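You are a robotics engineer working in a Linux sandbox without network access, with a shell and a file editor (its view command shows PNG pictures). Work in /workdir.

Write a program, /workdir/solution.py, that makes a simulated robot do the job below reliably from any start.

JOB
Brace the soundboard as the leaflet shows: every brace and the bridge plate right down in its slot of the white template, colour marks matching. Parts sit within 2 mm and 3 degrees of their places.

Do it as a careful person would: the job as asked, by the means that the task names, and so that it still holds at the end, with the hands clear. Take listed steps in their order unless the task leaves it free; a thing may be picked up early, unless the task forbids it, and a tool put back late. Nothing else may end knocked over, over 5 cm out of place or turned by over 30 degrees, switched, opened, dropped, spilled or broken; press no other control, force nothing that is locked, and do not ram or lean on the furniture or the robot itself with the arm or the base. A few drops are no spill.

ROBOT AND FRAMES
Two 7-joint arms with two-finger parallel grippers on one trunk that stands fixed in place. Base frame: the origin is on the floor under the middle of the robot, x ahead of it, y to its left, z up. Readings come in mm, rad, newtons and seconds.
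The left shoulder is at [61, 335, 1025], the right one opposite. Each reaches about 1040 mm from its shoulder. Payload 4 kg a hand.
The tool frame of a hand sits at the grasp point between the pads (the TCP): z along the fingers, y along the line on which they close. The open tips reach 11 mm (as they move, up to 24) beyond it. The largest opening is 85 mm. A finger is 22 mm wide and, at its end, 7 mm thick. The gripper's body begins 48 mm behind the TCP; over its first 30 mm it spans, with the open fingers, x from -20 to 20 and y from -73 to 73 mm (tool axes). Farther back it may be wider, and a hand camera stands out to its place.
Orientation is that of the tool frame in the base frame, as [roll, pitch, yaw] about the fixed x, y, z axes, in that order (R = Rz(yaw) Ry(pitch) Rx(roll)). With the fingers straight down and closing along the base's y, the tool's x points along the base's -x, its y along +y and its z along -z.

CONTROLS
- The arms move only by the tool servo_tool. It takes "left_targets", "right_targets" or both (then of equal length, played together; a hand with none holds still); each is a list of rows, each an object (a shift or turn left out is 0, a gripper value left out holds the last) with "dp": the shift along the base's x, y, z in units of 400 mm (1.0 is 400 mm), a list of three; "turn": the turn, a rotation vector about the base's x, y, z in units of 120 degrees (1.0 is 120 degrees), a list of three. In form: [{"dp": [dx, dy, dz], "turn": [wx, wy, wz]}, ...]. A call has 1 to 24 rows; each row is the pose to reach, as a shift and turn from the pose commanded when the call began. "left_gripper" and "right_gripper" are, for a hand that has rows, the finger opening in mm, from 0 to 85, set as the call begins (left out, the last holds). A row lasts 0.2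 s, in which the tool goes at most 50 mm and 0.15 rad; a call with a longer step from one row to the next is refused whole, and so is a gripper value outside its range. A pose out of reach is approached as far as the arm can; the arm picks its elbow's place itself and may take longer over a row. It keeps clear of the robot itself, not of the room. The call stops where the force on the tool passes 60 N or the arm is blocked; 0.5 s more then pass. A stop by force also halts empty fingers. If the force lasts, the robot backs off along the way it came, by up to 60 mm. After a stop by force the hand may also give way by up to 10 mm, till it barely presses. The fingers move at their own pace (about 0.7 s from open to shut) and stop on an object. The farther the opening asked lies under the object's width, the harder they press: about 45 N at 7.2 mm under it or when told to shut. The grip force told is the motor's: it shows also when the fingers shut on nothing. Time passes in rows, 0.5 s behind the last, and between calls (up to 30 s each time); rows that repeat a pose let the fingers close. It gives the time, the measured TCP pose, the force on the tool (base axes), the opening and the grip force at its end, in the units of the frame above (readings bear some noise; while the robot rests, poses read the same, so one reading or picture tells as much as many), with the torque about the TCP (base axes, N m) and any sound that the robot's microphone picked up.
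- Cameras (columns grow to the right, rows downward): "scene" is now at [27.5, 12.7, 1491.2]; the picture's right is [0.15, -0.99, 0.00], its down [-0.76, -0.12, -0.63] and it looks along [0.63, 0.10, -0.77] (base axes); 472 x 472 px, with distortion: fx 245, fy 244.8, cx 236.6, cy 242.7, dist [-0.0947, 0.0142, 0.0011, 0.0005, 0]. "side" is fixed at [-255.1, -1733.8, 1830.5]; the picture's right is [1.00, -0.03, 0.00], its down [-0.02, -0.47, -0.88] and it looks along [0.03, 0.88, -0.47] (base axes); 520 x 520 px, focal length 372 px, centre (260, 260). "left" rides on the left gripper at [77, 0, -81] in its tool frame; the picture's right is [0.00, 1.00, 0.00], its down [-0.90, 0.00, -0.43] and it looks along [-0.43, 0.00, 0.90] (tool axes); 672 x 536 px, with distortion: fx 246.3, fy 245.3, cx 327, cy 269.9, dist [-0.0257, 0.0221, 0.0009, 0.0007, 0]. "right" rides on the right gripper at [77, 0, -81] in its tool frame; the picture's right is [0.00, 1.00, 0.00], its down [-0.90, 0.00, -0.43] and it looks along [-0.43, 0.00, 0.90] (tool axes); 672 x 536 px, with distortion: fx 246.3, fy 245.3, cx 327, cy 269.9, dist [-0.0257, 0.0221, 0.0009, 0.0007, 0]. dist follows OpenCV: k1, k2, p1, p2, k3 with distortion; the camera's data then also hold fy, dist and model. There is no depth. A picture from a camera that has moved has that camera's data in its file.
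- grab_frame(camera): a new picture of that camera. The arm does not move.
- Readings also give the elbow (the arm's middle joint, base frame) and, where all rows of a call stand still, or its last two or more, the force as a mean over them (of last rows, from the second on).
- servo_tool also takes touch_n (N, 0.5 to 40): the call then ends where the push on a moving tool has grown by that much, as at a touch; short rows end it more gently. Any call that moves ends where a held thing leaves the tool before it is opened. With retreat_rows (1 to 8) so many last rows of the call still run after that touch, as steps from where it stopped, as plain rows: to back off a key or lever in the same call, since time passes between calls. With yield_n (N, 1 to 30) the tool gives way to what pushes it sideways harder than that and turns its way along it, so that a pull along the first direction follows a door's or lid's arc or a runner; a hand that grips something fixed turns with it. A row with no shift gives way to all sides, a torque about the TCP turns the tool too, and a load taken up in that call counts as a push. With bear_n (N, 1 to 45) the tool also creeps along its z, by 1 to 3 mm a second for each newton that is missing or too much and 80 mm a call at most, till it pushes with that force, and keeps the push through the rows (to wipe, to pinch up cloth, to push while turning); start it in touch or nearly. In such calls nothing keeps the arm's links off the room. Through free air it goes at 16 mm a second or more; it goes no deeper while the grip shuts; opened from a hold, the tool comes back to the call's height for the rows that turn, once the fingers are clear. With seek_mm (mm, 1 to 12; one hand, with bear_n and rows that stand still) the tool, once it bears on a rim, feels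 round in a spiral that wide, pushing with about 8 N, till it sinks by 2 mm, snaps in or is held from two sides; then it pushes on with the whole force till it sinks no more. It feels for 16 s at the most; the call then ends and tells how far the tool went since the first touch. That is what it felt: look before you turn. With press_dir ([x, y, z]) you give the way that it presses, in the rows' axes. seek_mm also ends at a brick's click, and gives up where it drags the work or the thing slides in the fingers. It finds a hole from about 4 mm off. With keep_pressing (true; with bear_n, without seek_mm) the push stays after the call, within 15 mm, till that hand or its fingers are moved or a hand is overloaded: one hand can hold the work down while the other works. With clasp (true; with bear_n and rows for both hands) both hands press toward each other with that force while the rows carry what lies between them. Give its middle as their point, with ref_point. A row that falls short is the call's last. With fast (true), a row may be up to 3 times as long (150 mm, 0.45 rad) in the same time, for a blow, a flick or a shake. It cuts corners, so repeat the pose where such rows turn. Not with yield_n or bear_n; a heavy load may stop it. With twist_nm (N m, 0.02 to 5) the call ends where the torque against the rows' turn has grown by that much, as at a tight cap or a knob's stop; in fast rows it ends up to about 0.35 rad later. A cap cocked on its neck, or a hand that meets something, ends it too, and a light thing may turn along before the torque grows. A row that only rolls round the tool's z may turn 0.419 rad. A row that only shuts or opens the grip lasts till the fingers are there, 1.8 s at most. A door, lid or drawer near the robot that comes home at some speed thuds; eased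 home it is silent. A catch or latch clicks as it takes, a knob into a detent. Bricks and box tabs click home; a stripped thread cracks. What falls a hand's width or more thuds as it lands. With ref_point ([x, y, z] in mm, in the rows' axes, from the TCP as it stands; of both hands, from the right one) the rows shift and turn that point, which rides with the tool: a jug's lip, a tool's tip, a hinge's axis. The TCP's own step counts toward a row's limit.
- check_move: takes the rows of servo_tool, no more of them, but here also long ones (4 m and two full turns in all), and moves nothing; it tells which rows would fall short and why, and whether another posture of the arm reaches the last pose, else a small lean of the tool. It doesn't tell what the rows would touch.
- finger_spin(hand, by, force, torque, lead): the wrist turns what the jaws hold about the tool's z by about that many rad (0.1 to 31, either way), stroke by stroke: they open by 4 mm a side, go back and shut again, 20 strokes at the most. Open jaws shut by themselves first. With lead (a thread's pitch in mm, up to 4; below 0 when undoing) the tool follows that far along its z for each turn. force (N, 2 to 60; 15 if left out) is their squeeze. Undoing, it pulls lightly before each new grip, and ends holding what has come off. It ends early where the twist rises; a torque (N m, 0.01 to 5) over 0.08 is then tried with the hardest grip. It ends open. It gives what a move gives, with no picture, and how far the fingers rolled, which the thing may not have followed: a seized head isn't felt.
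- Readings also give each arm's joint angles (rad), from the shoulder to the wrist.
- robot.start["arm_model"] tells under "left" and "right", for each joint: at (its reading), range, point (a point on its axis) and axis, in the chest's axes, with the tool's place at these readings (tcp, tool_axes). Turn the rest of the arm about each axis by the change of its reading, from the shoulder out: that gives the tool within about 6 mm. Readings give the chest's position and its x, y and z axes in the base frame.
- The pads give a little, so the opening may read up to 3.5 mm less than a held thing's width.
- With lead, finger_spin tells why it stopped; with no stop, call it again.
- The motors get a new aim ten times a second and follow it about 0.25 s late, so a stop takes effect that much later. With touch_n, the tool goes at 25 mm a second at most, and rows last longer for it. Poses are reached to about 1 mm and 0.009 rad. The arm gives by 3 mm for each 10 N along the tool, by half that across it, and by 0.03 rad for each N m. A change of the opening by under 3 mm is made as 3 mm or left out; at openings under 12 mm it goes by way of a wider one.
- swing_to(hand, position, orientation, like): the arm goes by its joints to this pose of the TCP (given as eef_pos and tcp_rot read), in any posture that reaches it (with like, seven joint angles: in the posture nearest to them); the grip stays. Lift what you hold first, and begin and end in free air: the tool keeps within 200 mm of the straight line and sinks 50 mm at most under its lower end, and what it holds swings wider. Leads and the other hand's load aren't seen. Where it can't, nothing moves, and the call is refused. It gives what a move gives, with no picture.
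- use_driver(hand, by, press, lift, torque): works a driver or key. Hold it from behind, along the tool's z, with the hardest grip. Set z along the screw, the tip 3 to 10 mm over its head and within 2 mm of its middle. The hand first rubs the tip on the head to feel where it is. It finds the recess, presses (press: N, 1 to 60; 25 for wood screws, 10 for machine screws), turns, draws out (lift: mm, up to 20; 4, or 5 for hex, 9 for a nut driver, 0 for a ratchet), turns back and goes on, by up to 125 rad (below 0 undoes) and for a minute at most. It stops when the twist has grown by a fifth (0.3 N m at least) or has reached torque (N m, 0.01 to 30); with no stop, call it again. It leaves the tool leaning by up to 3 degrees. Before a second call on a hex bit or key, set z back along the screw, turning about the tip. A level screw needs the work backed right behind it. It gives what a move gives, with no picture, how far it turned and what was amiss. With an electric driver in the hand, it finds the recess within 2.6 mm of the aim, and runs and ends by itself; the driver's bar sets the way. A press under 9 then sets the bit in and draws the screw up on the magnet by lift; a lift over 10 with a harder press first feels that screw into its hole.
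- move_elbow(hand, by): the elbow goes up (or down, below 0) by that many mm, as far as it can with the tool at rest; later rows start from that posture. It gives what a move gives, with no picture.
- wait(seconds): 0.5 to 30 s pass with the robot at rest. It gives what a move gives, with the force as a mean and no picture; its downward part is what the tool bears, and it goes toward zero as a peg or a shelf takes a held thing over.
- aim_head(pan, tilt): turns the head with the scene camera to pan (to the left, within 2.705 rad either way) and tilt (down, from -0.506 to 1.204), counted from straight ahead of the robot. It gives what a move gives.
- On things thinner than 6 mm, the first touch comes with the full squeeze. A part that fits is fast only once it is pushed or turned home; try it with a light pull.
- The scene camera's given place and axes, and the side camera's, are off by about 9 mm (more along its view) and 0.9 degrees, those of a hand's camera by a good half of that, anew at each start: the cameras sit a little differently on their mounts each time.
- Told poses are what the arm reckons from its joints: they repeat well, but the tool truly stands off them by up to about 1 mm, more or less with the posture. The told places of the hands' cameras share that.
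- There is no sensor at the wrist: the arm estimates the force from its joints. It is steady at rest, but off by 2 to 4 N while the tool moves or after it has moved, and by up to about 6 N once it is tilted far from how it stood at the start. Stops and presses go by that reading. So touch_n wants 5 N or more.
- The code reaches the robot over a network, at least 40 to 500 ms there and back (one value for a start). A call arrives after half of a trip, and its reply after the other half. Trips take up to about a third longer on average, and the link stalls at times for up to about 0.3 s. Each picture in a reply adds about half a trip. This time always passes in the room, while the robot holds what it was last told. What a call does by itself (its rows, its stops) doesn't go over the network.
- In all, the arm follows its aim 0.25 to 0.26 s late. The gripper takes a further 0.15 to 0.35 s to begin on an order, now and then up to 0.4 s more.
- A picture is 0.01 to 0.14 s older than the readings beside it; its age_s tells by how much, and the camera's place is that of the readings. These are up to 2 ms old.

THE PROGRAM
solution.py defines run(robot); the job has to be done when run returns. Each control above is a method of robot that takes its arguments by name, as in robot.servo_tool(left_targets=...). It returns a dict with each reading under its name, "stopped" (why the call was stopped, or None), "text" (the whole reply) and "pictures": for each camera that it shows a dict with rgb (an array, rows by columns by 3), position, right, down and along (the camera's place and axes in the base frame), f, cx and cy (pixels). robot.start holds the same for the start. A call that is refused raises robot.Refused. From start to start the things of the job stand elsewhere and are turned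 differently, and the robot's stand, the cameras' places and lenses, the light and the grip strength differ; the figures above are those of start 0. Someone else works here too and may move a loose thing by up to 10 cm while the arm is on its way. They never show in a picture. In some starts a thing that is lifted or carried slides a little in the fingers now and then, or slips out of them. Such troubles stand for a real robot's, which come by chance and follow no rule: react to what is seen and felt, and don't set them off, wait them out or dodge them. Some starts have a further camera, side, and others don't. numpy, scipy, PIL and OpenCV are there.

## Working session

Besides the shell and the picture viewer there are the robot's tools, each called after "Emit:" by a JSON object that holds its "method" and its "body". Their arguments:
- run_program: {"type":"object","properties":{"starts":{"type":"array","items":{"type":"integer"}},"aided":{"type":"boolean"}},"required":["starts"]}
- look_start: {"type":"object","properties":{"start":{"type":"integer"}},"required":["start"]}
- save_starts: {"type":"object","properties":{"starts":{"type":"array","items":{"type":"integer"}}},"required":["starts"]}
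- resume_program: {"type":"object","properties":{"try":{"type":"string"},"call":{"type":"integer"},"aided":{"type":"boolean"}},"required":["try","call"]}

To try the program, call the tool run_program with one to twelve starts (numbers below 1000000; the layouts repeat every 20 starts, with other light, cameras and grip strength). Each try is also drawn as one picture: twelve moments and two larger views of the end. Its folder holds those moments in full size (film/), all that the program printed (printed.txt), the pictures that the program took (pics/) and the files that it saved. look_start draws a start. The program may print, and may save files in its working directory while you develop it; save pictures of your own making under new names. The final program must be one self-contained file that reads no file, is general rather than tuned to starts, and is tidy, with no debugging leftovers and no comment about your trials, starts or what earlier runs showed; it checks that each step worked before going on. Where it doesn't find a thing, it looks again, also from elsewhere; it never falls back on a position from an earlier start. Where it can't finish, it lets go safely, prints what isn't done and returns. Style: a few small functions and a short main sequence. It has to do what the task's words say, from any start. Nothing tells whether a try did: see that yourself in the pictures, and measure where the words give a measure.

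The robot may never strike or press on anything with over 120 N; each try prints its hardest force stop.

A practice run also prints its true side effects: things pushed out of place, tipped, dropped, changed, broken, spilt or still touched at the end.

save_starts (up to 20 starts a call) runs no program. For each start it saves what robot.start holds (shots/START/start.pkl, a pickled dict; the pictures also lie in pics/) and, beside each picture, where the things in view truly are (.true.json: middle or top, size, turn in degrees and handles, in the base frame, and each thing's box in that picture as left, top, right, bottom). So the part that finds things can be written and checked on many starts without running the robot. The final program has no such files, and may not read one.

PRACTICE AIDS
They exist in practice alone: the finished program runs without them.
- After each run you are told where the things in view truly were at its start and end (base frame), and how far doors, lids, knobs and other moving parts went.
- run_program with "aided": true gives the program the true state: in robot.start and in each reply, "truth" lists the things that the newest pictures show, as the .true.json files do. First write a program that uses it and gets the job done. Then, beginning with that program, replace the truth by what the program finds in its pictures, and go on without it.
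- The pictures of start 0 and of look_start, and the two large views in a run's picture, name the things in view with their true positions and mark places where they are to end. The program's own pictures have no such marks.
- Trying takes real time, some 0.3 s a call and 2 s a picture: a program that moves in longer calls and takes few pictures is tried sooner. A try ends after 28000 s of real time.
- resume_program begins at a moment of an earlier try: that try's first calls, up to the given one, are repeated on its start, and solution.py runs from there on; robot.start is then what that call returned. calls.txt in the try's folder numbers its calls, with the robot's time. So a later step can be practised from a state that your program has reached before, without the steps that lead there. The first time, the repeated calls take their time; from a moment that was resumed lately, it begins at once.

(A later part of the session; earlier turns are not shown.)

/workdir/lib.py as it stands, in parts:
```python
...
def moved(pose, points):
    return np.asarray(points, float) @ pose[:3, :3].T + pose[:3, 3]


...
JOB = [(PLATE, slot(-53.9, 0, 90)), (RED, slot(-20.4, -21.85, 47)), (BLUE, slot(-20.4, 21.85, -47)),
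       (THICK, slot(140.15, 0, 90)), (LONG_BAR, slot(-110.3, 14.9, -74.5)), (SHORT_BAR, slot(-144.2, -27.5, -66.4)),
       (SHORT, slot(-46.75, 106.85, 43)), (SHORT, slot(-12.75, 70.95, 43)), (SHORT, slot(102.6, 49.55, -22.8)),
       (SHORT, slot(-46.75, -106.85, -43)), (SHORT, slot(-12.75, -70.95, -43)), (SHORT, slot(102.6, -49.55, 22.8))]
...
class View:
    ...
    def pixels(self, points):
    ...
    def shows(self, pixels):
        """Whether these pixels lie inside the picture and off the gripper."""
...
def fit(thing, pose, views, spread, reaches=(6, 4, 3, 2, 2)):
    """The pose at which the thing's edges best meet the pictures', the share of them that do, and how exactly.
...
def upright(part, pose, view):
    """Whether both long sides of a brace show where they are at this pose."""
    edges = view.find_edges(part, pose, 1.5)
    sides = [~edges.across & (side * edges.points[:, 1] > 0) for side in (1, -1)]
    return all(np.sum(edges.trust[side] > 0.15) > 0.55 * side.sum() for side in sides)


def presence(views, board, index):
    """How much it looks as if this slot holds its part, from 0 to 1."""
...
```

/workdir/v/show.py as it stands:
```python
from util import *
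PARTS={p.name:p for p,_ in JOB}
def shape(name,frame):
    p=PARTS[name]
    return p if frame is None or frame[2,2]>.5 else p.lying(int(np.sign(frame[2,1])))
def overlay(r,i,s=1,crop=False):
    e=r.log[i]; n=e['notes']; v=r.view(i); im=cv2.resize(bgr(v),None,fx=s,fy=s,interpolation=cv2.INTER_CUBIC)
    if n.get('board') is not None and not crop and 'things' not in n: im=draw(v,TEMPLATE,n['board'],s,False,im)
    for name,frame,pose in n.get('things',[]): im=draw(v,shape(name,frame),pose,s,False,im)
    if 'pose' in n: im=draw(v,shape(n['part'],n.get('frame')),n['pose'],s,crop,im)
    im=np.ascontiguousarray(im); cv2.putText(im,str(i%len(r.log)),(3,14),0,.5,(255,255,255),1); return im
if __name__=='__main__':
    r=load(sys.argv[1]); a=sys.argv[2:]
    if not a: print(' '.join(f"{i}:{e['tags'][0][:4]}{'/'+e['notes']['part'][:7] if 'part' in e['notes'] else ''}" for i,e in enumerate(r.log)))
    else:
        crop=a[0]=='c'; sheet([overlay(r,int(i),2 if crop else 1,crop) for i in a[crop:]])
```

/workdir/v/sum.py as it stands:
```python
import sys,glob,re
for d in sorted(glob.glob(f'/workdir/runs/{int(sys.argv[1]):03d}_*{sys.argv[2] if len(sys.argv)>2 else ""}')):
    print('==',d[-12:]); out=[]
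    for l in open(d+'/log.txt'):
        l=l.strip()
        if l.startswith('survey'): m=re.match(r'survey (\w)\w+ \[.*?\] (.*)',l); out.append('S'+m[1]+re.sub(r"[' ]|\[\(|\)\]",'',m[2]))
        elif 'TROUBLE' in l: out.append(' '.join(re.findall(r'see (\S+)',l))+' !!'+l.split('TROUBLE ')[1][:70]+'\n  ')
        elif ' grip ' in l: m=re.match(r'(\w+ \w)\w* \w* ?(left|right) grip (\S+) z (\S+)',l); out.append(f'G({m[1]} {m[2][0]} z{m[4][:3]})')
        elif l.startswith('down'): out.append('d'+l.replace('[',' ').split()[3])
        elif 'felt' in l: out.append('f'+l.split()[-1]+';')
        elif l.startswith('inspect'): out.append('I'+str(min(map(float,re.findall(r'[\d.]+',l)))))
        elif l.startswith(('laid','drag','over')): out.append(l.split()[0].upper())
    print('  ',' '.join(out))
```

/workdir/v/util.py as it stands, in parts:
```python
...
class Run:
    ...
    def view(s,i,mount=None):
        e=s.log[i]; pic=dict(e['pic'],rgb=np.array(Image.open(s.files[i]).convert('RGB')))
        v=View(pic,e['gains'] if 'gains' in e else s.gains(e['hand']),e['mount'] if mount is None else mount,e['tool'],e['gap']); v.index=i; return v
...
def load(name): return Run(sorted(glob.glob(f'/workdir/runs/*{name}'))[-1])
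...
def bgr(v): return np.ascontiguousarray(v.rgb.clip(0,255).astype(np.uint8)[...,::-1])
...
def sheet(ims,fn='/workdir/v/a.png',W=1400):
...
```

Emit:
{"method": "run_program", "body": {"starts": [221,227,228,230,231,232,234,236,237,238]}}

```text
start 221: the program ran to its end; ended at 783 s after 532 calls; force stops 0; side effects: none; picture: runs/035_start221/film.png
truly, at the start (base frame, mm): red-marked cross brace middle [488.0, 330.0, 747.0], turned 4.0 degrees; blue-marked cross brace middle [444.0, -172.0, 747.0], turned -7.0 degrees; thick upper brace middle [397.0, -218.0, 748.0], turned 1.0 degrees; long tone bar middle [406.0, 384.0, 747.0], turned 10.0 degrees; short tone bar middle [357.0, 471.0, 747.0], turned -34.0 degrees; short brace middle [588.0, 389.0, 745.0], turned -128.0 degrees; short brace middle [541.0, 439.0, 745.0], turned 20.0 degrees; short brace middle [475.0, 445.0, 745.0], turned 48.0 degrees; short brace middle [389.0, -252.0, 745.0], turned -18.0 degrees; short brace middle [378.0, -324.0, 745.0], turned -20.0 degrees; short brace middle [505.0, -303.0, 745.0], turned 21.0 degrees; rosewood bridge plate middle [626.0, -268.0, 759.0], turned -2.0 degrees; spruce soundboard middle [452.0, 91.0, 754.0], turned -90.0 degrees; wing nut middle [457.0, 722.0, 759.0], turned -48.0 degrees; wing nut middle [502.0, 722.0, 759.0], turned -48.0 degrees; brass locating pin middle [550.0, 752.0, 766.0], turned -90.0 degrees
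truly, at the end (base frame, mm): red-marked cross brace middle [430.0, 103.0, 770.0], turned -43.0 degrees; blue-marked cross brace middle [474.0, 103.0, 770.0], turned -137.0 degrees; thick upper brace middle [452.0, -58.0, 771.0], turned 0.0 degrees; long tone bar middle [466.0, 192.0, 769.0], turned 16.0 degrees; short tone bar middle [424.0, 226.0, 769.0], turned 24.0 degrees; short brace middle [345.0, 129.0, 768.0], turned 47.0 degrees; short brace middle [523.0, 95.0, 768.0], turned -47.0 degrees; short brace middle [558.0, 129.0, 768.0], turned 133.0 degrees; short brace middle [403.0, -21.0, 768.0], turned 113.0 degrees; short brace middle [501.0, -20.0, 768.0], turned 67.0 degrees; short brace middle [381.0, 95.0, 768.0], turned -133.0 degrees; rosewood bridge plate middle [452.0, 136.0, 764.0], turned -91.0 degrees; spruce soundboard middle [452.0, 91.0, 754.0], turned -90.0 degrees; blue fret eraser middle [547.0, -630.0, 752.0], turned -97.0 degrees; brass slide middle [567.0, -715.0, 769.0], turned -90.0 degrees; leaflet middle [749.0, 82.0, 873.0], turned -89.0 degrees
Trouble: the right arm stopped: stopped in row 4 (right hand): the held thing left the tool; the commanded pose is now the measured one.

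start 227: the program ran to its end; ended at 772 s after 535 calls; force stops 0; side effects: none; picture: runs/035_start227/film.png
truly, at the start (base frame, mm): red-marked cross brace middle [569.0, 243.0, 747.0], turned 4.0 degrees; blue-marked cross brace middle [612.0, -254.0, 747.0], turned 3.0 degrees; thick upper brace middle [462.0, -314.0, 748.0], turned 2.0 degrees; long tone bar middle [511.0, 390.0, 747.0], turned 168.0 degrees; short tone bar middle [515.0, 330.0, 747.0], turned 161.0 degrees; short brace middle [623.0, 289.0, 745.0], turned 24.0 degrees; short brace middle [738.0, 349.0, 745.0], turned 15.0 degrees; short brace middle [674.0, 342.0, 745.0], turned -78.0 degrees; short brace middle [507.0, -356.0, 745.0], turned -12.0 degrees; short brace middle [397.0, -358.0, 745.0], turned -51.0 degrees; short brace middle [671.0, -377.0, 745.0], turned 1.0 degrees; rosewood bridge plate middle [770.0, -369.0, 759.0], turned -7.0 degrees; wing nut middle [557.0, 622.0, 759.0], turned -48.0 degrees; wing nut middle [602.0, 622.0, 759.0], turned -48.0 degrees; spruce soundboard middle [552.0, -9.0, 754.0], turned -90.0 degrees; brass locating pin middle [650.0, 652.0, 766.0], turned -90.0 degrees
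truly, at the end (base frame, mm): red-marked cross brace middle [530.0, 3.0, 770.0], turned -43.0 degrees; blue-marked cross brace middle [574.0, 3.0, 770.0], turned -137.0 degrees; thick upper brace middle [552.0, -158.0, 771.0], turned 0.0 degrees; long tone bar middle [567.0, 92.0, 769.0], turned -164.0 degrees; short tone bar middle [524.0, 126.0, 769.0], turned 24.0 degrees; short brace middle [480.0, -6.0, 768.0], turned -133.0 degrees; short brace middle [502.0, -121.0, 768.0], turned -67.0 degrees; short brace middle [444.0, 28.0, 768.0], turned -133.0 degrees; short brace middle [623.0, -5.0, 768.0], turned 133.0 degrees; short brace middle [601.0, -121.0, 768.0], turned -113.0 degrees; short brace middle [659.0, 29.0, 768.0], turned -47.0 degrees; rosewood bridge plate middle [551.0, 36.0, 764.0], turned -90.0 degrees; spruce soundboard middle [552.0, -9.0, 754.0], turned -90.0 degrees; leaflet middle [849.0, 106.0, 873.0], turned -85.0 degrees; blue fret eraser middle [647.0, -730.0, 752.0], turned -97.0 degrees; brass slide middle [667.0, -815.0, 769.0], turned -90.0 degrees
Trouble: the blue cross brace is no longer where it was seen.

start 228: the program ran to its end; ended at 762 s after 499 calls; force stops 0; side effects: none; picture: runs/035_start228/film.png
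truly, at the start (base frame, mm): red-marked cross brace middle [519.0, 224.0, 747.0], turned 2.0 degrees; blue-marked cross brace middle [543.0, -257.0, 747.0], turned 2.0 degrees; thick upper brace middle [482.0, -325.0, 748.0], turned -3.0 degrees; long tone bar middle [759.0, 299.0, 747.0], turned -85.0 degrees; short tone bar middle [423.0, 367.0, 747.0], turned -18.0 degrees; short brace middle [514.0, 326.0, 745.0], turned -84.0 degrees; short brace middle [667.0, 309.0, 745.0], turned -10.0 degrees; short brace middle [676.0, 371.0, 745.0], turned -121.0 degrees; short brace middle [451.0, -287.0, 745.0], turned -3.0 degrees; short brace middle [439.0, -411.0, 745.0], turned 168.0 degrees; short brace middle [611.0, -300.0, 745.0], turned 15.0 degrees; rosewood bridge plate middle [707.0, -361.0, 759.0], turned -16.0 degrees; spruce soundboard middle [552.0, -9.0, 754.0], turned -90.0 degrees
truly, at the end (base frame, mm): red-marked cross brace middle [530.0, 3.0, 770.0], turned -43.0 degrees; blue-marked cross brace middle [574.0, 2.0, 770.0], turned -137.0 degrees; thick upper brace middle [553.0, -158.0, 771.0], turned 0.0 degrees; long tone bar middle [566.0, 93.0, 769.0], turned 16.0 degrees; short tone bar middle [524.0, 126.0, 769.0], turned -156.0 degrees; short brace middle [659.0, 29.0, 768.0], turned 133.0 degrees; short brace middle [481.0, -5.0, 768.0], turned -132.0 degrees; short brace middle [445.0, 29.0, 768.0], turned 47.0 degrees; short brace middle [623.0, -5.0, 768.0], turned -47.0 degrees; short brace middle [602.0, -120.0, 768.0], turned 67.0 degrees; short brace middle [502.0, -120.0, 768.0], turned -67.0 degrees; rosewood bridge plate middle [552.0, 36.0, 764.0], turned -90.0 degrees; spruce soundboard middle [552.0, -9.0, 754.0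], turned -90.0 degrees; leaflet middle [895.0, -54.0, 873.0], turned -85.0 degrees; blue fret eraser middle [647.0, -730.0, 752.0], turned -97.0 degrees; brass slide middle [667.0, -815.0, 769.0], turned -90.0 degrees

start 230: the program ran to its end; ended at 727 s after 540 calls; force stops 0; side effects: none; picture: runs/035_start230/film.png
truly, at the start (base frame, mm): red-marked cross brace middle [708.0, 355.0, 747.0], turned -2.0 degrees; blue-marked cross brace middle [595.0, -142.0, 747.0], turned -1.0 degrees; thick upper brace middle [539.0, -223.0, 748.0], turned -1.0 degrees; long tone bar middle [539.0, 539.0, 747.0], turned -59.0 degrees; short tone bar middle [526.0, 423.0, 747.0], turned -10.0 degrees; short brace middle [638.0, 454.0, 745.0], turned -2.0 degrees; short brace middle [691.0, 472.0, 745.0], turned 90.0 degrees; short brace middle [726.0, 397.0, 745.0], turned 29.0 degrees; short brace middle [482.0, -268.0, 745.0], turned -3.0 degrees; short brace middle [443.0, -311.0, 745.0], turned 159.0 degrees; short brace middle [481.0, -180.0, 745.0], turned -21.0 degrees; rosewood bridge plate middle [840.0, -249.0, 759.0], turned -29.0 degrees; spruce soundboard middle [602.0, 91.0, 754.0], turned -90.0 degrees
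truly, at the end (base frame, mm): red-marked cross brace middle [580.0, 102.0, 770.0], turned -43.0 degrees; blue-marked cross brace middle [624.0, 102.0, 770.0], turned -137.0 degrees; thick upper brace middle [603.0, -58.0, 771.0], turned 0.0 degrees; long tone bar middle [616.0, 192.0, 769.0], turned -164.0 degrees; short tone bar middle [574.0, 226.0, 769.0], turned 24.0 degrees; short brace middle [709.0, 129.0, 768.0], turned -47.0 degrees; short brace middle [673.0, 95.0, 768.0], turned -47.0 degrees; short brace middle [495.0, 129.0, 768.0], turned -133.0 degrees; short brace middle [552.0, -20.0, 768.0], turned 113.0 degrees; short brace middle [652.0, -20.0, 768.0], turned 67.0 degrees; short brace middle [531.0, 95.0, 768.0], turned 47.0 degrees; rosewood bridge plate middle [601.0, 136.0, 764.0], turned -90.0 degrees; spruce soundboard middle [602.0, 91.0, 754.0], turned -90.0 degrees; leaflet middle [912.0, 97.0, 873.0], turned -78.0 degrees; blue fret eraser middle [697.0, -630.0, 752.0], turned -97.0 degrees; brass slide middle [717.0, -715.0, 769.0], turned -90.0 degrees
Trouble: the red cross brace is no longer where it was seen.

start 231: the program ran to its end; ended at 866 s after 606 calls; force stops 0; side effects: none; picture: runs/035_start231/film.png
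truly, at the start (base frame, mm): red-marked cross brace middle [535.0, 371.0, 747.0], turned -1.0 degrees; blue-marked cross brace middle [546.0, -166.0, 747.0], turned -3.0 degrees; thick upper brace middle [572.0, -223.0, 748.0], turned -8.0 degrees; long tone bar middle [497.0, 417.0, 747.0], turned 1.0 degrees; short tone bar middle [461.0, 473.0, 747.0], turned 157.0 degrees; short brace middle [640.0, 342.0, 745.0], turned -3.0 degrees; short brace middle [661.0, 407.0, 745.0], turned -4.0 degrees; short brace middle [653.0, 481.0, 745.0], turned -62.0 degrees; short brace middle [489.0, -310.0, 745.0], turned -5.0 degrees; short brace middle [401.0, -288.0, 745.0], turned 175.0 degrees; short brace middle [602.0, -299.0, 745.0], turned 30.0 degrees; rosewood bridge plate middle [794.0, -217.0, 759.0], turned -36.0 degrees; spruce soundboard middle [552.0, 91.0, 754.0], turned -90.0 degrees; wing nut middle [557.0, 722.0, 759.0], turned -48.0 degrees; wing nut middle [602.0, 722.0, 759.0], turned -48.0 degrees; leaflet middle [837.0, 121.0, 873.0], turned -89.0 degrees
truly, at the end (base frame, mm): red-marked cross brace middle [530.0, 103.0, 770.0], turned -43.0 degrees; blue-marked cross brace middle [574.0, 103.0, 770.0], turned -137.0 degrees; thick upper brace middle [552.0, -58.0, 771.0], turned 0.0 degrees; long tone bar middle [566.0, 192.0, 769.0], turned -164.0 degrees; short tone bar middle [524.0, 226.0, 769.0], turned 24.0 degrees; short brace middle [659.0, 130.0, 768.0], turned -46.0 degrees; short brace middle [481.0, 95.0, 768.0], turned -133.0 degrees; short brace middle [445.0, 129.0, 768.0], turned -133.0 degrees; short brace middle [622.0, 95.0, 768.0], turned 133.0 degrees; short brace middle [601.0, -21.0, 768.0], turned 67.0 degrees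; short brace middle [502.0, -21.0, 768.0], turned -67.0 degrees; rosewood bridge plate middle [552.0, 136.0, 764.0], turned -90.0 degrees; wing nut middle [557.0, 722.0, 759.0], turned -48.0 degrees; wing nut middle [602.0, 722.0, 759.0], turned -48.0 degrees; blue fret eraser middle [647.0, -630.0, 752.0], turned -97.0 degrees; wing nut middle [557.0, 780.0, 759.0], turned -70.0 degrees
Stopped, as parts do not stay in their slots. Not in place: short tone bar.

start 232: the program ran to its end; ended at 792 s after 562 calls; force stops 0; side effects: none; picture: runs/035_start232/film.png
truly, at the start (base frame, mm): red-marked cross brace middle [588.0, 332.0, 747.0], turned 1.0 degrees; blue-marked cross brace middle [575.0, -178.0, 747.0], turned 3.0 degrees; thick upper brace middle [558.0, -219.0, 748.0], turned 0.0 degrees; long tone bar middle [606.0, 383.0, 747.0], turned 3.0 degrees; short tone bar middle [511.0, 468.0, 747.0], turned 160.0 degrees; short brace middle [783.0, 404.0, 745.0], turned 113.0 degrees; short brace middle [838.0, 464.0, 745.0], turned -125.0 degrees; short brace middle [656.0, 465.0, 745.0], turned 84.0 degrees; short brace middle [510.0, -311.0, 745.0], turned -29.0 degrees; short brace middle [431.0, -290.0, 745.0], turned -22.0 degrees; short brace middle [654.0, -316.0, 745.0], turned 25.0 degrees; rosewood bridge plate middle [822.0, -279.0, 759.0], turned -29.0 degrees; spruce soundboard middle [602.0, 91.0, 754.0], turned -90.0 degrees; wing nut middle [607.0, 722.0, 759.0], turned -48.0 degrees; wing nut middle [652.0, 722.0, 759.0], turned -48.0 degrees; wing nut middle [607.0, 780.0, 759.0], turned -70.0 degrees
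truly, at the end (base frame, mm): red-marked cross brace middle [580.0, 102.0, 770.0], turned -43.0 degrees; blue-marked cross brace middle [623.0, 102.0, 770.0], turned -137.0 degrees; thick upper brace middle [602.0, -58.0, 771.0], turned -180.0 degrees; long tone bar middle [617.0, 192.0, 769.0], turned -164.0 degrees; short tone bar middle [574.0, 226.0, 769.0], turned 24.0 degrees; short brace middle [673.0, 95.0, 768.0], turned 133.0 degrees; short brace middle [495.0, 129.0, 768.0], turned 47.0 degrees; short brace middle [709.0, 129.0, 768.0], turned 133.0 degrees; short brace middle [552.0, -21.0, 768.0], turned 113.0 degrees; short brace middle [652.0, -20.0, 768.0], turned -113.0 degrees; short brace middle [531.0, 95.0, 768.0], turned -134.0 degrees; rosewood bridge plate middle [602.0, 136.0, 764.0], turned -90.0 degrees; spruce soundboard middle [602.0, 91.0, 754.0], turned -90.0 degrees; leaflet middle [933.0, 37.0, 873.0], turned -95.0 degrees; blue fret eraser middle [697.0, -630.0, 752.0], turned -97.0 degrees; brass slide middle [717.0, -715.0, 769.0], turned -90.0 degrees
Trouble: the blue cross brace is not right down in its slot.
Trouble: the short brace is no longer where it was seen.

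start 234: the program ran to its end; ended at 878 s after 503 calls; force stops 0; side effects: none; picture: runs/035_start234/film.png
truly, at the start (base frame, mm): red-marked cross brace middle [519.0, 347.0, 747.0], turned -10.0 degrees; blue-marked cross brace middle [573.0, -146.0, 747.0], turned 4.0 degrees; thick upper brace middle [485.0, -208.0, 748.0], turned 9.0 degrees; long tone bar middle [509.0, 413.0, 747.0], turned -1.0 degrees; short tone bar middle [463.0, 525.0, 747.0], turned 99.0 degrees; short brace middle [723.0, 385.0, 745.0], turned -2.0 degrees; short brace middle [680.0, 481.0, 745.0], turned -156.0 degrees; short brace middle [547.0, 529.0, 745.0], turned 139.0 degrees; short brace middle [565.0, -318.0, 745.0], turned 24.0 degrees; short brace middle [476.0, -316.0, 745.0], turned 78.0 degrees; short brace middle [509.0, -270.0, 745.0], turned 2.0 degrees; rosewood bridge plate middle [667.0, -250.0, 759.0], turned -27.0 degrees; spruce soundboard middle [552.0, 91.0, 754.0], turned -90.0 degrees; bridge plate rest middle [667.0, -250.0, 748.0], turned -117.0 degrees; wing nut middle [557.0, 722.0, 759.0], turned -48.0 degrees; wing nut middle [602.0, 722.0, 759.0], turned -48.0 degrees
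truly, at the end (base frame, mm): red-marked cross brace middle [530.0, 102.0, 770.0], turned -43.0 degrees; blue-marked cross brace middle [574.0, 102.0, 770.0], turned -137.0 degrees; thick upper brace middle [552.0, -58.0, 771.0], turned 180.0 degrees; long tone bar middle [566.0, 193.0, 769.0], turned -164.0 degrees; short tone bar middle [524.0, 226.0, 769.0], turned -156.0 degrees; short brace middle [445.0, 129.0, 768.0], turned -133.0 degrees; short brace middle [623.0, 96.0, 768.0], turned 133.0 degrees; short brace middle [659.0, 129.0, 768.0], turned 133.0 degrees; short brace middle [481.0, 95.0, 768.0], turned 47.0 degrees; short brace middle [601.0, -20.0, 768.0], turned 67.0 degrees; short brace middle [502.0, -21.0, 768.0], turned -67.0 degrees; rosewood bridge plate middle [552.0, 137.0, 764.0], turned -90.0 degrees; spruce soundboard middle [552.0, 91.0, 754.0], turned -90.0 degrees; leaflet middle [851.0, 37.0, 873.0], turned -87.0 degrees; blue fret eraser middle [647.0, -630.0, 752.0], turned -97.0 degrees; brass slide middle [667.0, -715.0, 769.0], turned -90.0 degrees

start 236: the program ran to its end; ended at 709 s after 507 calls; force stops 0; side effects: none; picture: runs/035_start236/film.png
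truly, at the start (base frame, mm): red-marked cross brace middle [481.0, 320.0, 747.0], turned 0.0 degrees; blue-marked cross brace middle [514.0, -209.0, 747.0], turned 4.0 degrees; thick upper brace middle [505.0, -281.0, 748.0], turned 0.0 degrees; long tone bar middle [445.0, 416.0, 747.0], turned 163.0 degrees; short tone bar middle [745.0, 315.0, 747.0], turned 167.0 degrees; short brace middle [526.0, 355.0, 745.0], turned -12.0 degrees; short brace middle [635.0, 372.0, 745.0], turned 13.0 degrees; short brace middle [670.0, 410.0, 745.0], turned -1.0 degrees; short brace middle [380.0, -351.0, 745.0], turned 11.0 degrees; short brace middle [518.0, -312.0, 745.0], turned 4.0 degrees; short brace middle [466.0, -354.0, 745.0], turned -14.0 degrees; rosewood bridge plate middle [660.0, -332.0, 759.0], turned 4.0 degrees; spruce soundboard middle [502.0, 41.0, 754.0], turned -90.0 degrees
truly, at the end (base frame, mm): red-marked cross brace middle [480.0, 53.0, 770.0], turned -43.0 degrees; blue-marked cross brace middle [524.0, 53.0, 770.0], turned -137.0 degrees; thick upper brace middle [502.0, -108.0, 771.0], turned 180.0 degrees; long tone bar middle [517.0, 143.0, 769.0], turned -164.0 degrees; short tone bar middle [474.0, 177.0, 769.0], turned -156.0 degrees; short brace middle [609.0, 80.0, 768.0], turned -47.0 degrees; short brace middle [431.0, 45.0, 768.0], turned -133.0 degrees; short brace middle [395.0, 79.0, 768.0], turned -133.0 degrees; short brace middle [552.0, -70.0, 768.0], turned -113.0 degrees; short brace middle [452.0, -70.0, 768.0], turned -67.0 degrees; short brace middle [573.0, 45.0, 768.0], turned -47.0 degrees; rosewood bridge plate middle [502.0, 86.0, 764.0], turned -90.0 degrees; spruce soundboard middle [502.0, 41.0, 754.0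], turned -90.0 degrees; blue fret eraser middle [597.0, -680.0, 752.0], turned -97.0 degrees; brass slide middle [617.0, -765.0, 769.0], turned -90.0 degrees; leaflet middle [847.0, -40.0, 873.0], turned -100.0 degrees

start 237: the program ran to its end; ended at 932 s after 760 calls; force stops 0; side effects: none; picture: runs/035_start237/film.png
truly, at the start (base frame, mm): red-marked cross brace middle [503.0, 231.0, 747.0], turned 2.0 degrees; blue-marked cross brace middle [495.0, -271.0, 747.0], turned -179.0 degrees; thick upper brace middle [421.0, -303.0, 748.0], turned -1.0 degrees; long tone bar middle [497.0, 327.0, 747.0], turned -134.0 degrees; short tone bar middle [644.0, 446.0, 747.0], turned 157.0 degrees; short brace middle [644.0, 284.0, 745.0], turned -26.0 degrees; short brace middle [628.0, 342.0, 745.0], turned 93.0 degrees; short brace middle [596.0, 376.0, 745.0], turned 104.0 degrees; short brace middle [501.0, -349.0, 745.0], turned 17.0 degrees; short brace middle [383.0, -416.0, 745.0], turned 119.0 degrees; short brace middle [384.0, -357.0, 745.0], turned -21.0 degrees; rosewood bridge plate middle [648.0, -390.0, 759.0], turned 13.0 degrees; spruce soundboard middle [502.0, -9.0, 754.0], turned -90.0 degrees; wing nut middle [507.0, 622.0, 759.0], turned -48.0 degrees; wing nut middle [552.0, 622.0, 759.0], turned -48.0 degrees; brass locating pin middle [600.0, 652.0, 766.0], turned -90.0 degrees
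truly, at the end (base frame, mm): red-marked cross brace middle [480.0, 2.0, 770.0], turned -43.0 degrees; blue-marked cross brace middle [524.0, 3.0, 770.0], turned -137.0 degrees; thick upper brace middle [501.0, -158.0, 771.0], turned 0.0 degrees; long tone bar middle [516.0, 93.0, 769.0], turned 15.0 degrees; short tone bar middle [474.0, 126.0, 769.0], turned -156.0 degrees; short brace middle [395.0, 29.0, 768.0], turned 46.0 degrees; short brace middle [609.0, 29.0, 768.0], turned 133.0 degrees; short brace middle [573.0, -5.0, 768.0], turned 132.0 degrees; short brace middle [552.0, -120.0, 768.0], turned 67.0 degrees; rosewood bridge plate middle [502.0, 36.0, 764.0], turned -90.0 degrees; wing nut middle [507.0, 622.0, 759.0], turned -48.0 degrees; wing nut middle [507.0, 680.0, 759.0], turned -70.0 degrees; wing nut middle [552.0, 622.0, 759.0], turned -48.0 degrees; wing nut middle [552.0, 680.0, 759.0], turned -70.0 degrees; wing nut middle [507.0, 738.0, 759.0], turned -55.0 degrees; wing nut board middle [552.0, 680.0, 750.0], turned -90.0 degrees
Stopped, as the short brace was not found. Not in place: short brace.

start 238: the program ran to its end; ended at 665 s after 496 calls; force stops 0; side effects: none; picture: runs/035_start238/film.png
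truly, at the start (base frame, mm): red-marked cross brace middle [508.0, 235.0, 747.0], turned 3.0 degrees; blue-marked cross brace middle [558.0, -258.0, 747.0], turned -6.0 degrees; thick upper brace middle [533.0, -319.0, 748.0], turned 4.0 degrees; long tone bar middle [738.0, 348.0, 747.0], turned 67.0 degrees; short tone bar middle [533.0, 452.0, 747.0], turned -100.0 degrees; short brace middle [571.0, 328.0, 745.0], turned 21.0 degrees; short brace middle [652.0, 336.0, 745.0], turned 34.0 degrees; short brace middle [514.0, 293.0, 745.0], turned 9.0 degrees; short brace middle [474.0, -412.0, 745.0], turned -18.0 degrees; short brace middle [408.0, -424.0, 745.0], turned 97.0 degrees; short brace middle [591.0, -427.0, 745.0], turned -29.0 degrees; rosewood bridge plate middle [708.0, -377.0, 759.0], turned -14.0 degrees; spruce soundboard middle [552.0, -9.0, 754.0], turned -90.0 degrees; wing nut middle [557.0, 622.0, 759.0], turned -48.0 degrees; wing nut middle [602.0, 622.0, 759.0], turned -48.0 degrees; brass locating pin middle [650.0, 652.0, 766.0], turned -90.0 degrees
truly, at the end (base frame, mm): red-marked cross brace middle [530.0, 2.0, 770.0], turned -43.0 degrees; blue-marked cross brace middle [574.0, 2.0, 770.0], turned -137.0 degrees; thick upper brace middle [553.0, -158.0, 771.0], turned 180.0 degrees; long tone bar middle [567.0, 93.0, 769.0], turned 15.0 degrees; short tone bar middle [524.0, 126.0, 769.0], turned 24.0 degrees; short brace middle [623.0, -6.0, 768.0], turned -47.0 degrees; short brace middle [445.0, 29.0, 768.0], turned -133.0 degrees; short brace middle [658.0, 29.0, 768.0], turned 133.0 degrees; short brace middle [502.0, -121.0, 768.0], turned -67.0 degrees; short brace middle [601.0, -121.0, 768.0], turned 66.0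 degrees; short brace middle [481.0, -6.0, 768.0], turned 47.0 degrees; rosewood bridge plate middle [552.0, 36.0, 764.0], turned -91.0 degrees; spruce soundboard middle [552.0, -9.0, 754.0], turned -90.0 degrees; leaflet middle [890.0, -5.0, 873.0], turned -102.0 degrees; blue fret eraser middle [647.0, -730.0, 752.0], turned -97.0 degrees; brass slide middle [667.0, -815.0, 769.0], turned -90.0 degrees
```

```bash
cd /workdir/v; python sum.py 35 231; python sum.py 35 237; grep inspect ../runs/035*/log.txt | cut -c9-; python show.py 035_start231 | tr ' ' '\n' | tail -50 | tr '\n' ' '
```

```text
== 035_start231
   Sr6 Sl6 G(bridge p r z757) f-0.57; G(red c l z740) d-1.4 f-0.59; G(blue c r z740) d4.07 d1.57 f-0.55; G(thick u r z741) d2.38 f-0.00; G(long t l z740) d1.07 f-0.78; G(short t l z740) d0.81 f-1.02; G(short b l z740) d1.12 f-1.09; G(short b r z740) d2.19 f0.10; G(short b r z740) d1.9 f-0.63; G(short b r z740) d1.9 f-0.15; G(short b l z741) d1.12 f-0.83; G(short b l z740) d1.04 f-0.71; I0.49 Sl[] Sl[] Slshortt,525,226,767 Slshortt,524,226,766 DRAG f-0.79; I0.51 Slshortt~,524,226,766 Slshortt,524,226,766 DRAG f-0.83; I0.45
== 035_start237
   Sr6 Sl6 G(bridge p r z757) f-0.43; G(red c l z740) d-2.13 f-0.71; G(blue c r z740) d1.26 f-0.66; G(thick u r z740) d2.9 f2.66; f2.46; f-0.04; G(long t l z740) d0.79 f-0.78; G(short t l z740) d0.72 f-0.82; G(short b r z740) d1.21 f-0.20; G(short b r z739) d1.42 f-0.60; G(short b r z740) d1.85 f-0.35; G(short b l z740) d0.75 f-0.77; G(short b l z740) d1.21 f-0.73; G(short b l z740) d1.6 f-0.01; I0.54 Sl[] Sl[] Sl[] Sr[] Sl[] Sr[] Sr0 Sl0 Sl[] Sl[] Sl[] Sr[] Sl[] Sr[] Sr0 Sl0 Sl[] Sl[] Sl[] Sr[] Sl[] Sr[] Sr0 Sl0
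035_start221/log.txt:inspect [1.   1.   1.   1.   0.94 0.76 0.8  0.96 0.99 1.   0.91 0.65]
035_start227/log.txt:inspect [1.   1.   1.   1.   0.96 0.66 1.   0.98 0.87 0.96 0.73 1.  ]
035_start228/log.txt:inspect [1.   1.   1.   1.   0.99 0.74 0.82 0.98 0.81 1.   0.97 0.8 ]
035_start230/log.txt:inspect [1.   1.   1.   1.   0.98 0.59 0.97 1.   1.   0.96 0.94 0.82]
035_start231/log.txt:inspect [1.   1.   1.   1.   0.7  0.49 0.86 1.   0.95 0.95 0.73 0.56]
035_start231/log.txt:inspect [1.   1.   1.   1.   0.64 0.8  1.   0.91 0.94 0.74 0.57 0.51]
035_start231/log.txt:inspect [1.   1.   1.   1.   0.68 0.75 1.   0.87 0.93 0.77 0.6  0.45]
035_start232/log.txt:inspect [1.   1.   1.   1.   0.92 0.81 0.87 0.98 0.98 0.87 0.99 0.67]
035_start234/log.txt:inspect [1.   1.   1.   1.   0.98 0.76 0.94 1.   1.   0.99 0.99 0.86]
035_start236/log.txt:inspect [1.   1.   1.   1.   0.88 0.78 0.92 1.   0.96 0.99 0.76 0.66]
035_start237/log.txt:inspect [1.   1.   1.   1.   0.96 0.59 1.   0.95 0.93 0.93 0.54 0.99]
035_start238/log.txt:inspect [1.   1.   1.   1.   0.99 0.84 0.89 0.96 0.99 1.   0.96 0.83]
b 91:hove 92:pres 93:chec/short b 94:loca/short b 95:loca/short b 96:pick/short b 97:hove/short b 98:hove 99:pres 100:chec/short b 101:view 102:view 103:view 104:view 105:view 106:view 107:view 108:view 109:view 110:view 111:view 112:view 113:view 114:view 115:view 116:pres 117:chec/short t 118:view 119:view 120:view 121:view 122:view 123:view 124:view 125:view 126:view 127:pres 128:chec/short t 129:view 130:view 131:view 
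```

```bash
cd /workdir/v; python - <<'E'
from show import *
r=load('035_start231')
ims=[]
for i in (101,102,103):
    v=r.view(i); ims.append(cv2.resize(bgr(v)[20:330,150:520],None,fx=1.8,fy=1.8,interpolation=cv2.INTER_CUBIC))
r=load('035_start237')
k=[i for i,e in enumerate(r.log) if 'inspect' in e['tags']]
print(k)
for i in k[:1]:
    v=r.view(i); ims.append(cv2.resize(bgr(v)[20:330,150:520],None,fx=1.8,fy=1.8,interpolation=cv2.INTER_CUBIC))
sheet(ims)
E
```

```text
[101, 102, 103]
```

View /workdir/v/a.png

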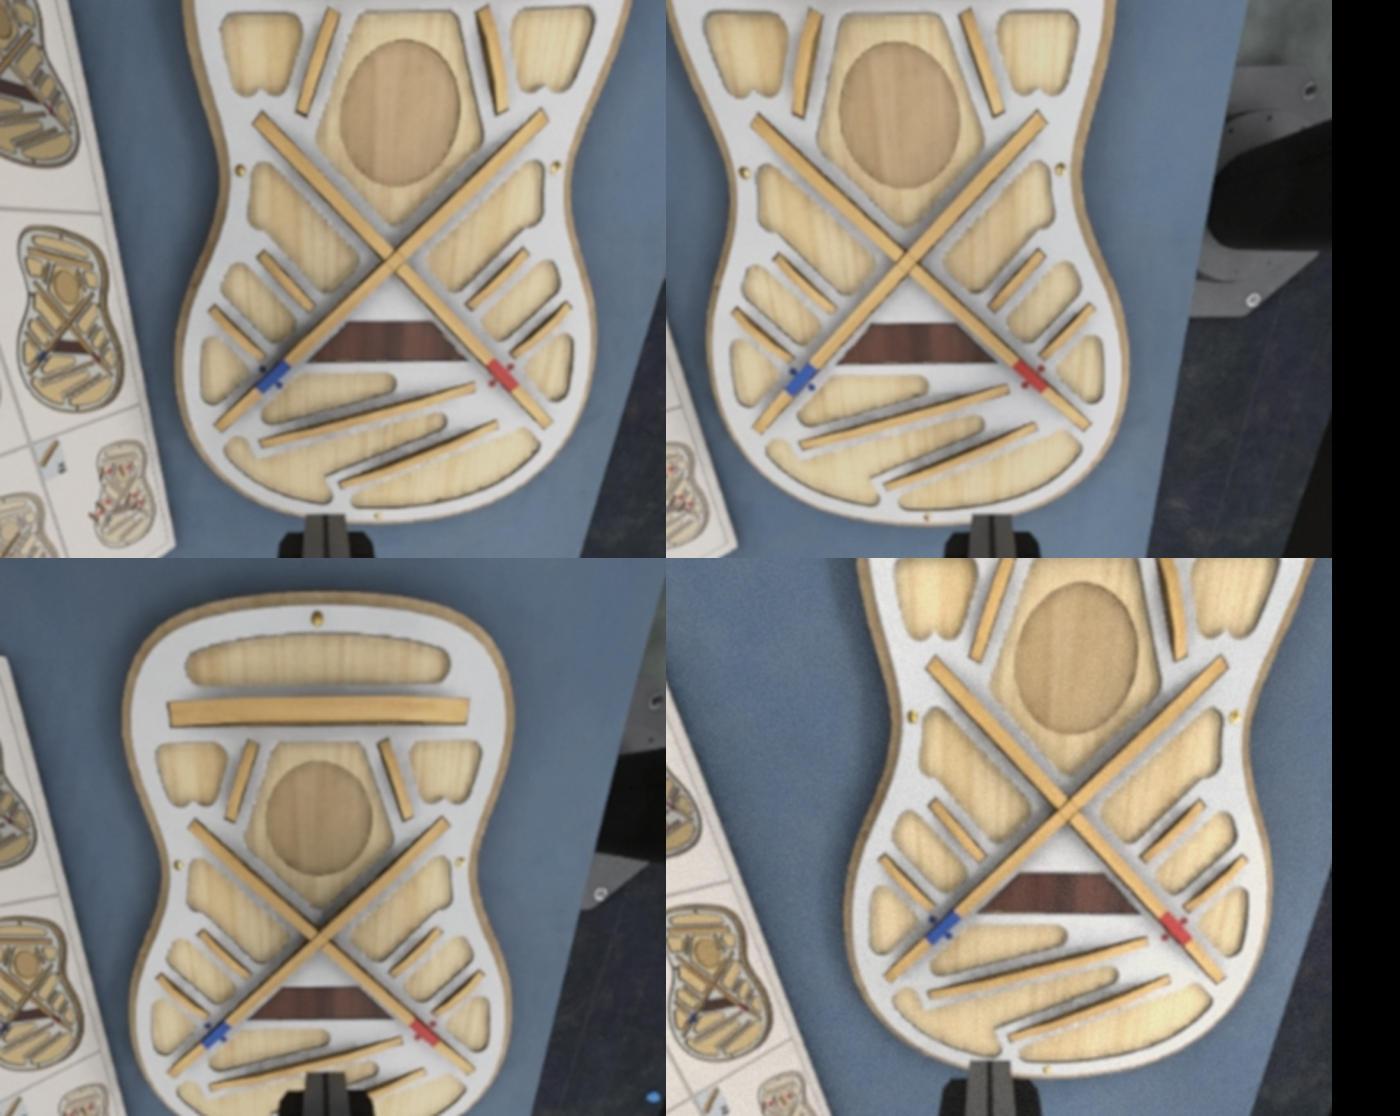

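```bash
cd /workdir/v; cat > pres.py <<'E'
from show import *
from multiprocessing import Pool
def one(d):
    r=load(d.split('/')[-1]); F=[];E=[];H=[]
    b0=[e['notes']['board'] for e in r.log if 'things' in e['notes']][0]
    for i,e in enumerate(r.log):
        if e['tags'][0]=='check_seat' and 'pose' in e['notes']:
            n=e['notes']; b=n['board']; v=r.view(i)
            k=min(range(12),key=lambda k:np.linalg.norm((b@JOB[k][1]-n['pose'])[:3,3]))
            F.append((k,round(presence([v],b,k),2)))
            for j in range(k+1,12):
                if j not in [f[0] for f in F]:
                    P=moved(b@JOB[j][1],JOB[j][0].corners)
                    if v.shows(v.pixels(P)).all() and np.linalg.norm(P.mean(0)-v.camera[:3,3])<170: E.append((j,round(presence([v],b,j),2),upright(JOB[j][0],fit(JOB[j][0],b@JOB[j][1],[v],(0.3, 3, 0.3, 0.02, 0.002, 0.02), (8, 6, 4, 3, 2, 2)).pose,v)))
    return d[-3:],F,E
with Pool(2) as P:
    for s,F,E in P.map(one,sorted(glob.glob('/workdir/runs/035_*'))):
        print(s,'filled',*[f[1] for f in F],'| empty',len(E),*[f'{j}:{p}{"u"*int(u)}' for j,p,u in sorted(E,key=lambda e:-e[1])[:8]])
E
time python pres.py
```

```text
221 filled 1.0 1.0 0.87 1.0 1.0 1.0 1.0 1.0 1.0 1.0 1.0 1.0 | empty 11 5:0.0 9:0.0 10:0.0 4:0.0u 5:0.0 9:0.0u 10:0.0 6:0.0
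227 filled 1.0 1.0 1.0 1.0 1.0 1.0 1.0 1.0 1.0 1.0 1.0 1.0 | empty 9 5:0.0 10:0.0 5:0.0 9:0.0u 10:0.0 6:0.0u 7:0.0 11:0.0
228 filled 1.0 1.0 0.8 1.0 1.0 1.0 1.0 1.0 1.0 1.0 1.0 1.0 | empty 13 4:0.01u 5:0.0 9:0.0u 10:0.0 5:0.0 9:0.0u 10:0.0 4:0.0
230 filled 1.0 1.0 1.0 1.0 1.0 1.0 1.0 1.0 1.0 1.0 1.0 1.0 | empty 9 5:0.0 10:0.0 5:0.0 9:0.0u 10:0.0 4:0.0 6:0.0u 7:0.0
231 filled 1.0 1.0 1.0 1.0 1.0 1.0 1.0 1.0 1.0 1.0 1.0 1.0 1.0 1.0 | empty 11 4:0.03u 5:0.0 10:0.0 5:0.0 9:0.0u 10:0.0 6:0.0u 7:0.0
232 filled 1.0 1.0 0.93 1.0 1.0 1.0 1.0 1.0 1.0 1.0 1.0 0.96 | empty 10 4:0.1u 5:0.0 10:0.0 5:0.0 9:0.0u 10:0.0 6:0.0u 7:0.0
234 filled 1.0 1.0 0.93 1.0 1.0 1.0 1.0 1.0 1.0 1.0 1.0 1.0 | empty 12 2:0.67 5:0.0 10:0.0 4:0.0u 5:0.0 9:0.0u 10:0.0 6:0.0u
236 filled 1.0 1.0 0.87 1.0 1.0 1.0 1.0 1.0 1.0 1.0 1.0 1.0 | empty 10 6:0.0u 7:0.0 4:0.0u 5:0.0 9:0.0u 10:0.0 6:0.0u 7:0.0
237 filled 1.0 1.0 1.0 1.0 1.0 1.0 1.0 1.0 1.0 1.0 1.0 1.0 | empty 10 7:0.0 4:0.0u 5:0.0 9:0.0u 10:0.0 6:0.0u 7:0.0 11:0.0
238 filled 1.0 1.0 1.0 1.0 1.0 1.0 1.0 1.0 1.0 1.0 1.0 1.0 | empty 11 5:0.0 9:0.0 10:0.0 4:0.0u 5:0.0 9:0.0u 10:0.0 4:0.0
real	0m10.081s
user	0m15.564s
sys	0m1.307s
```

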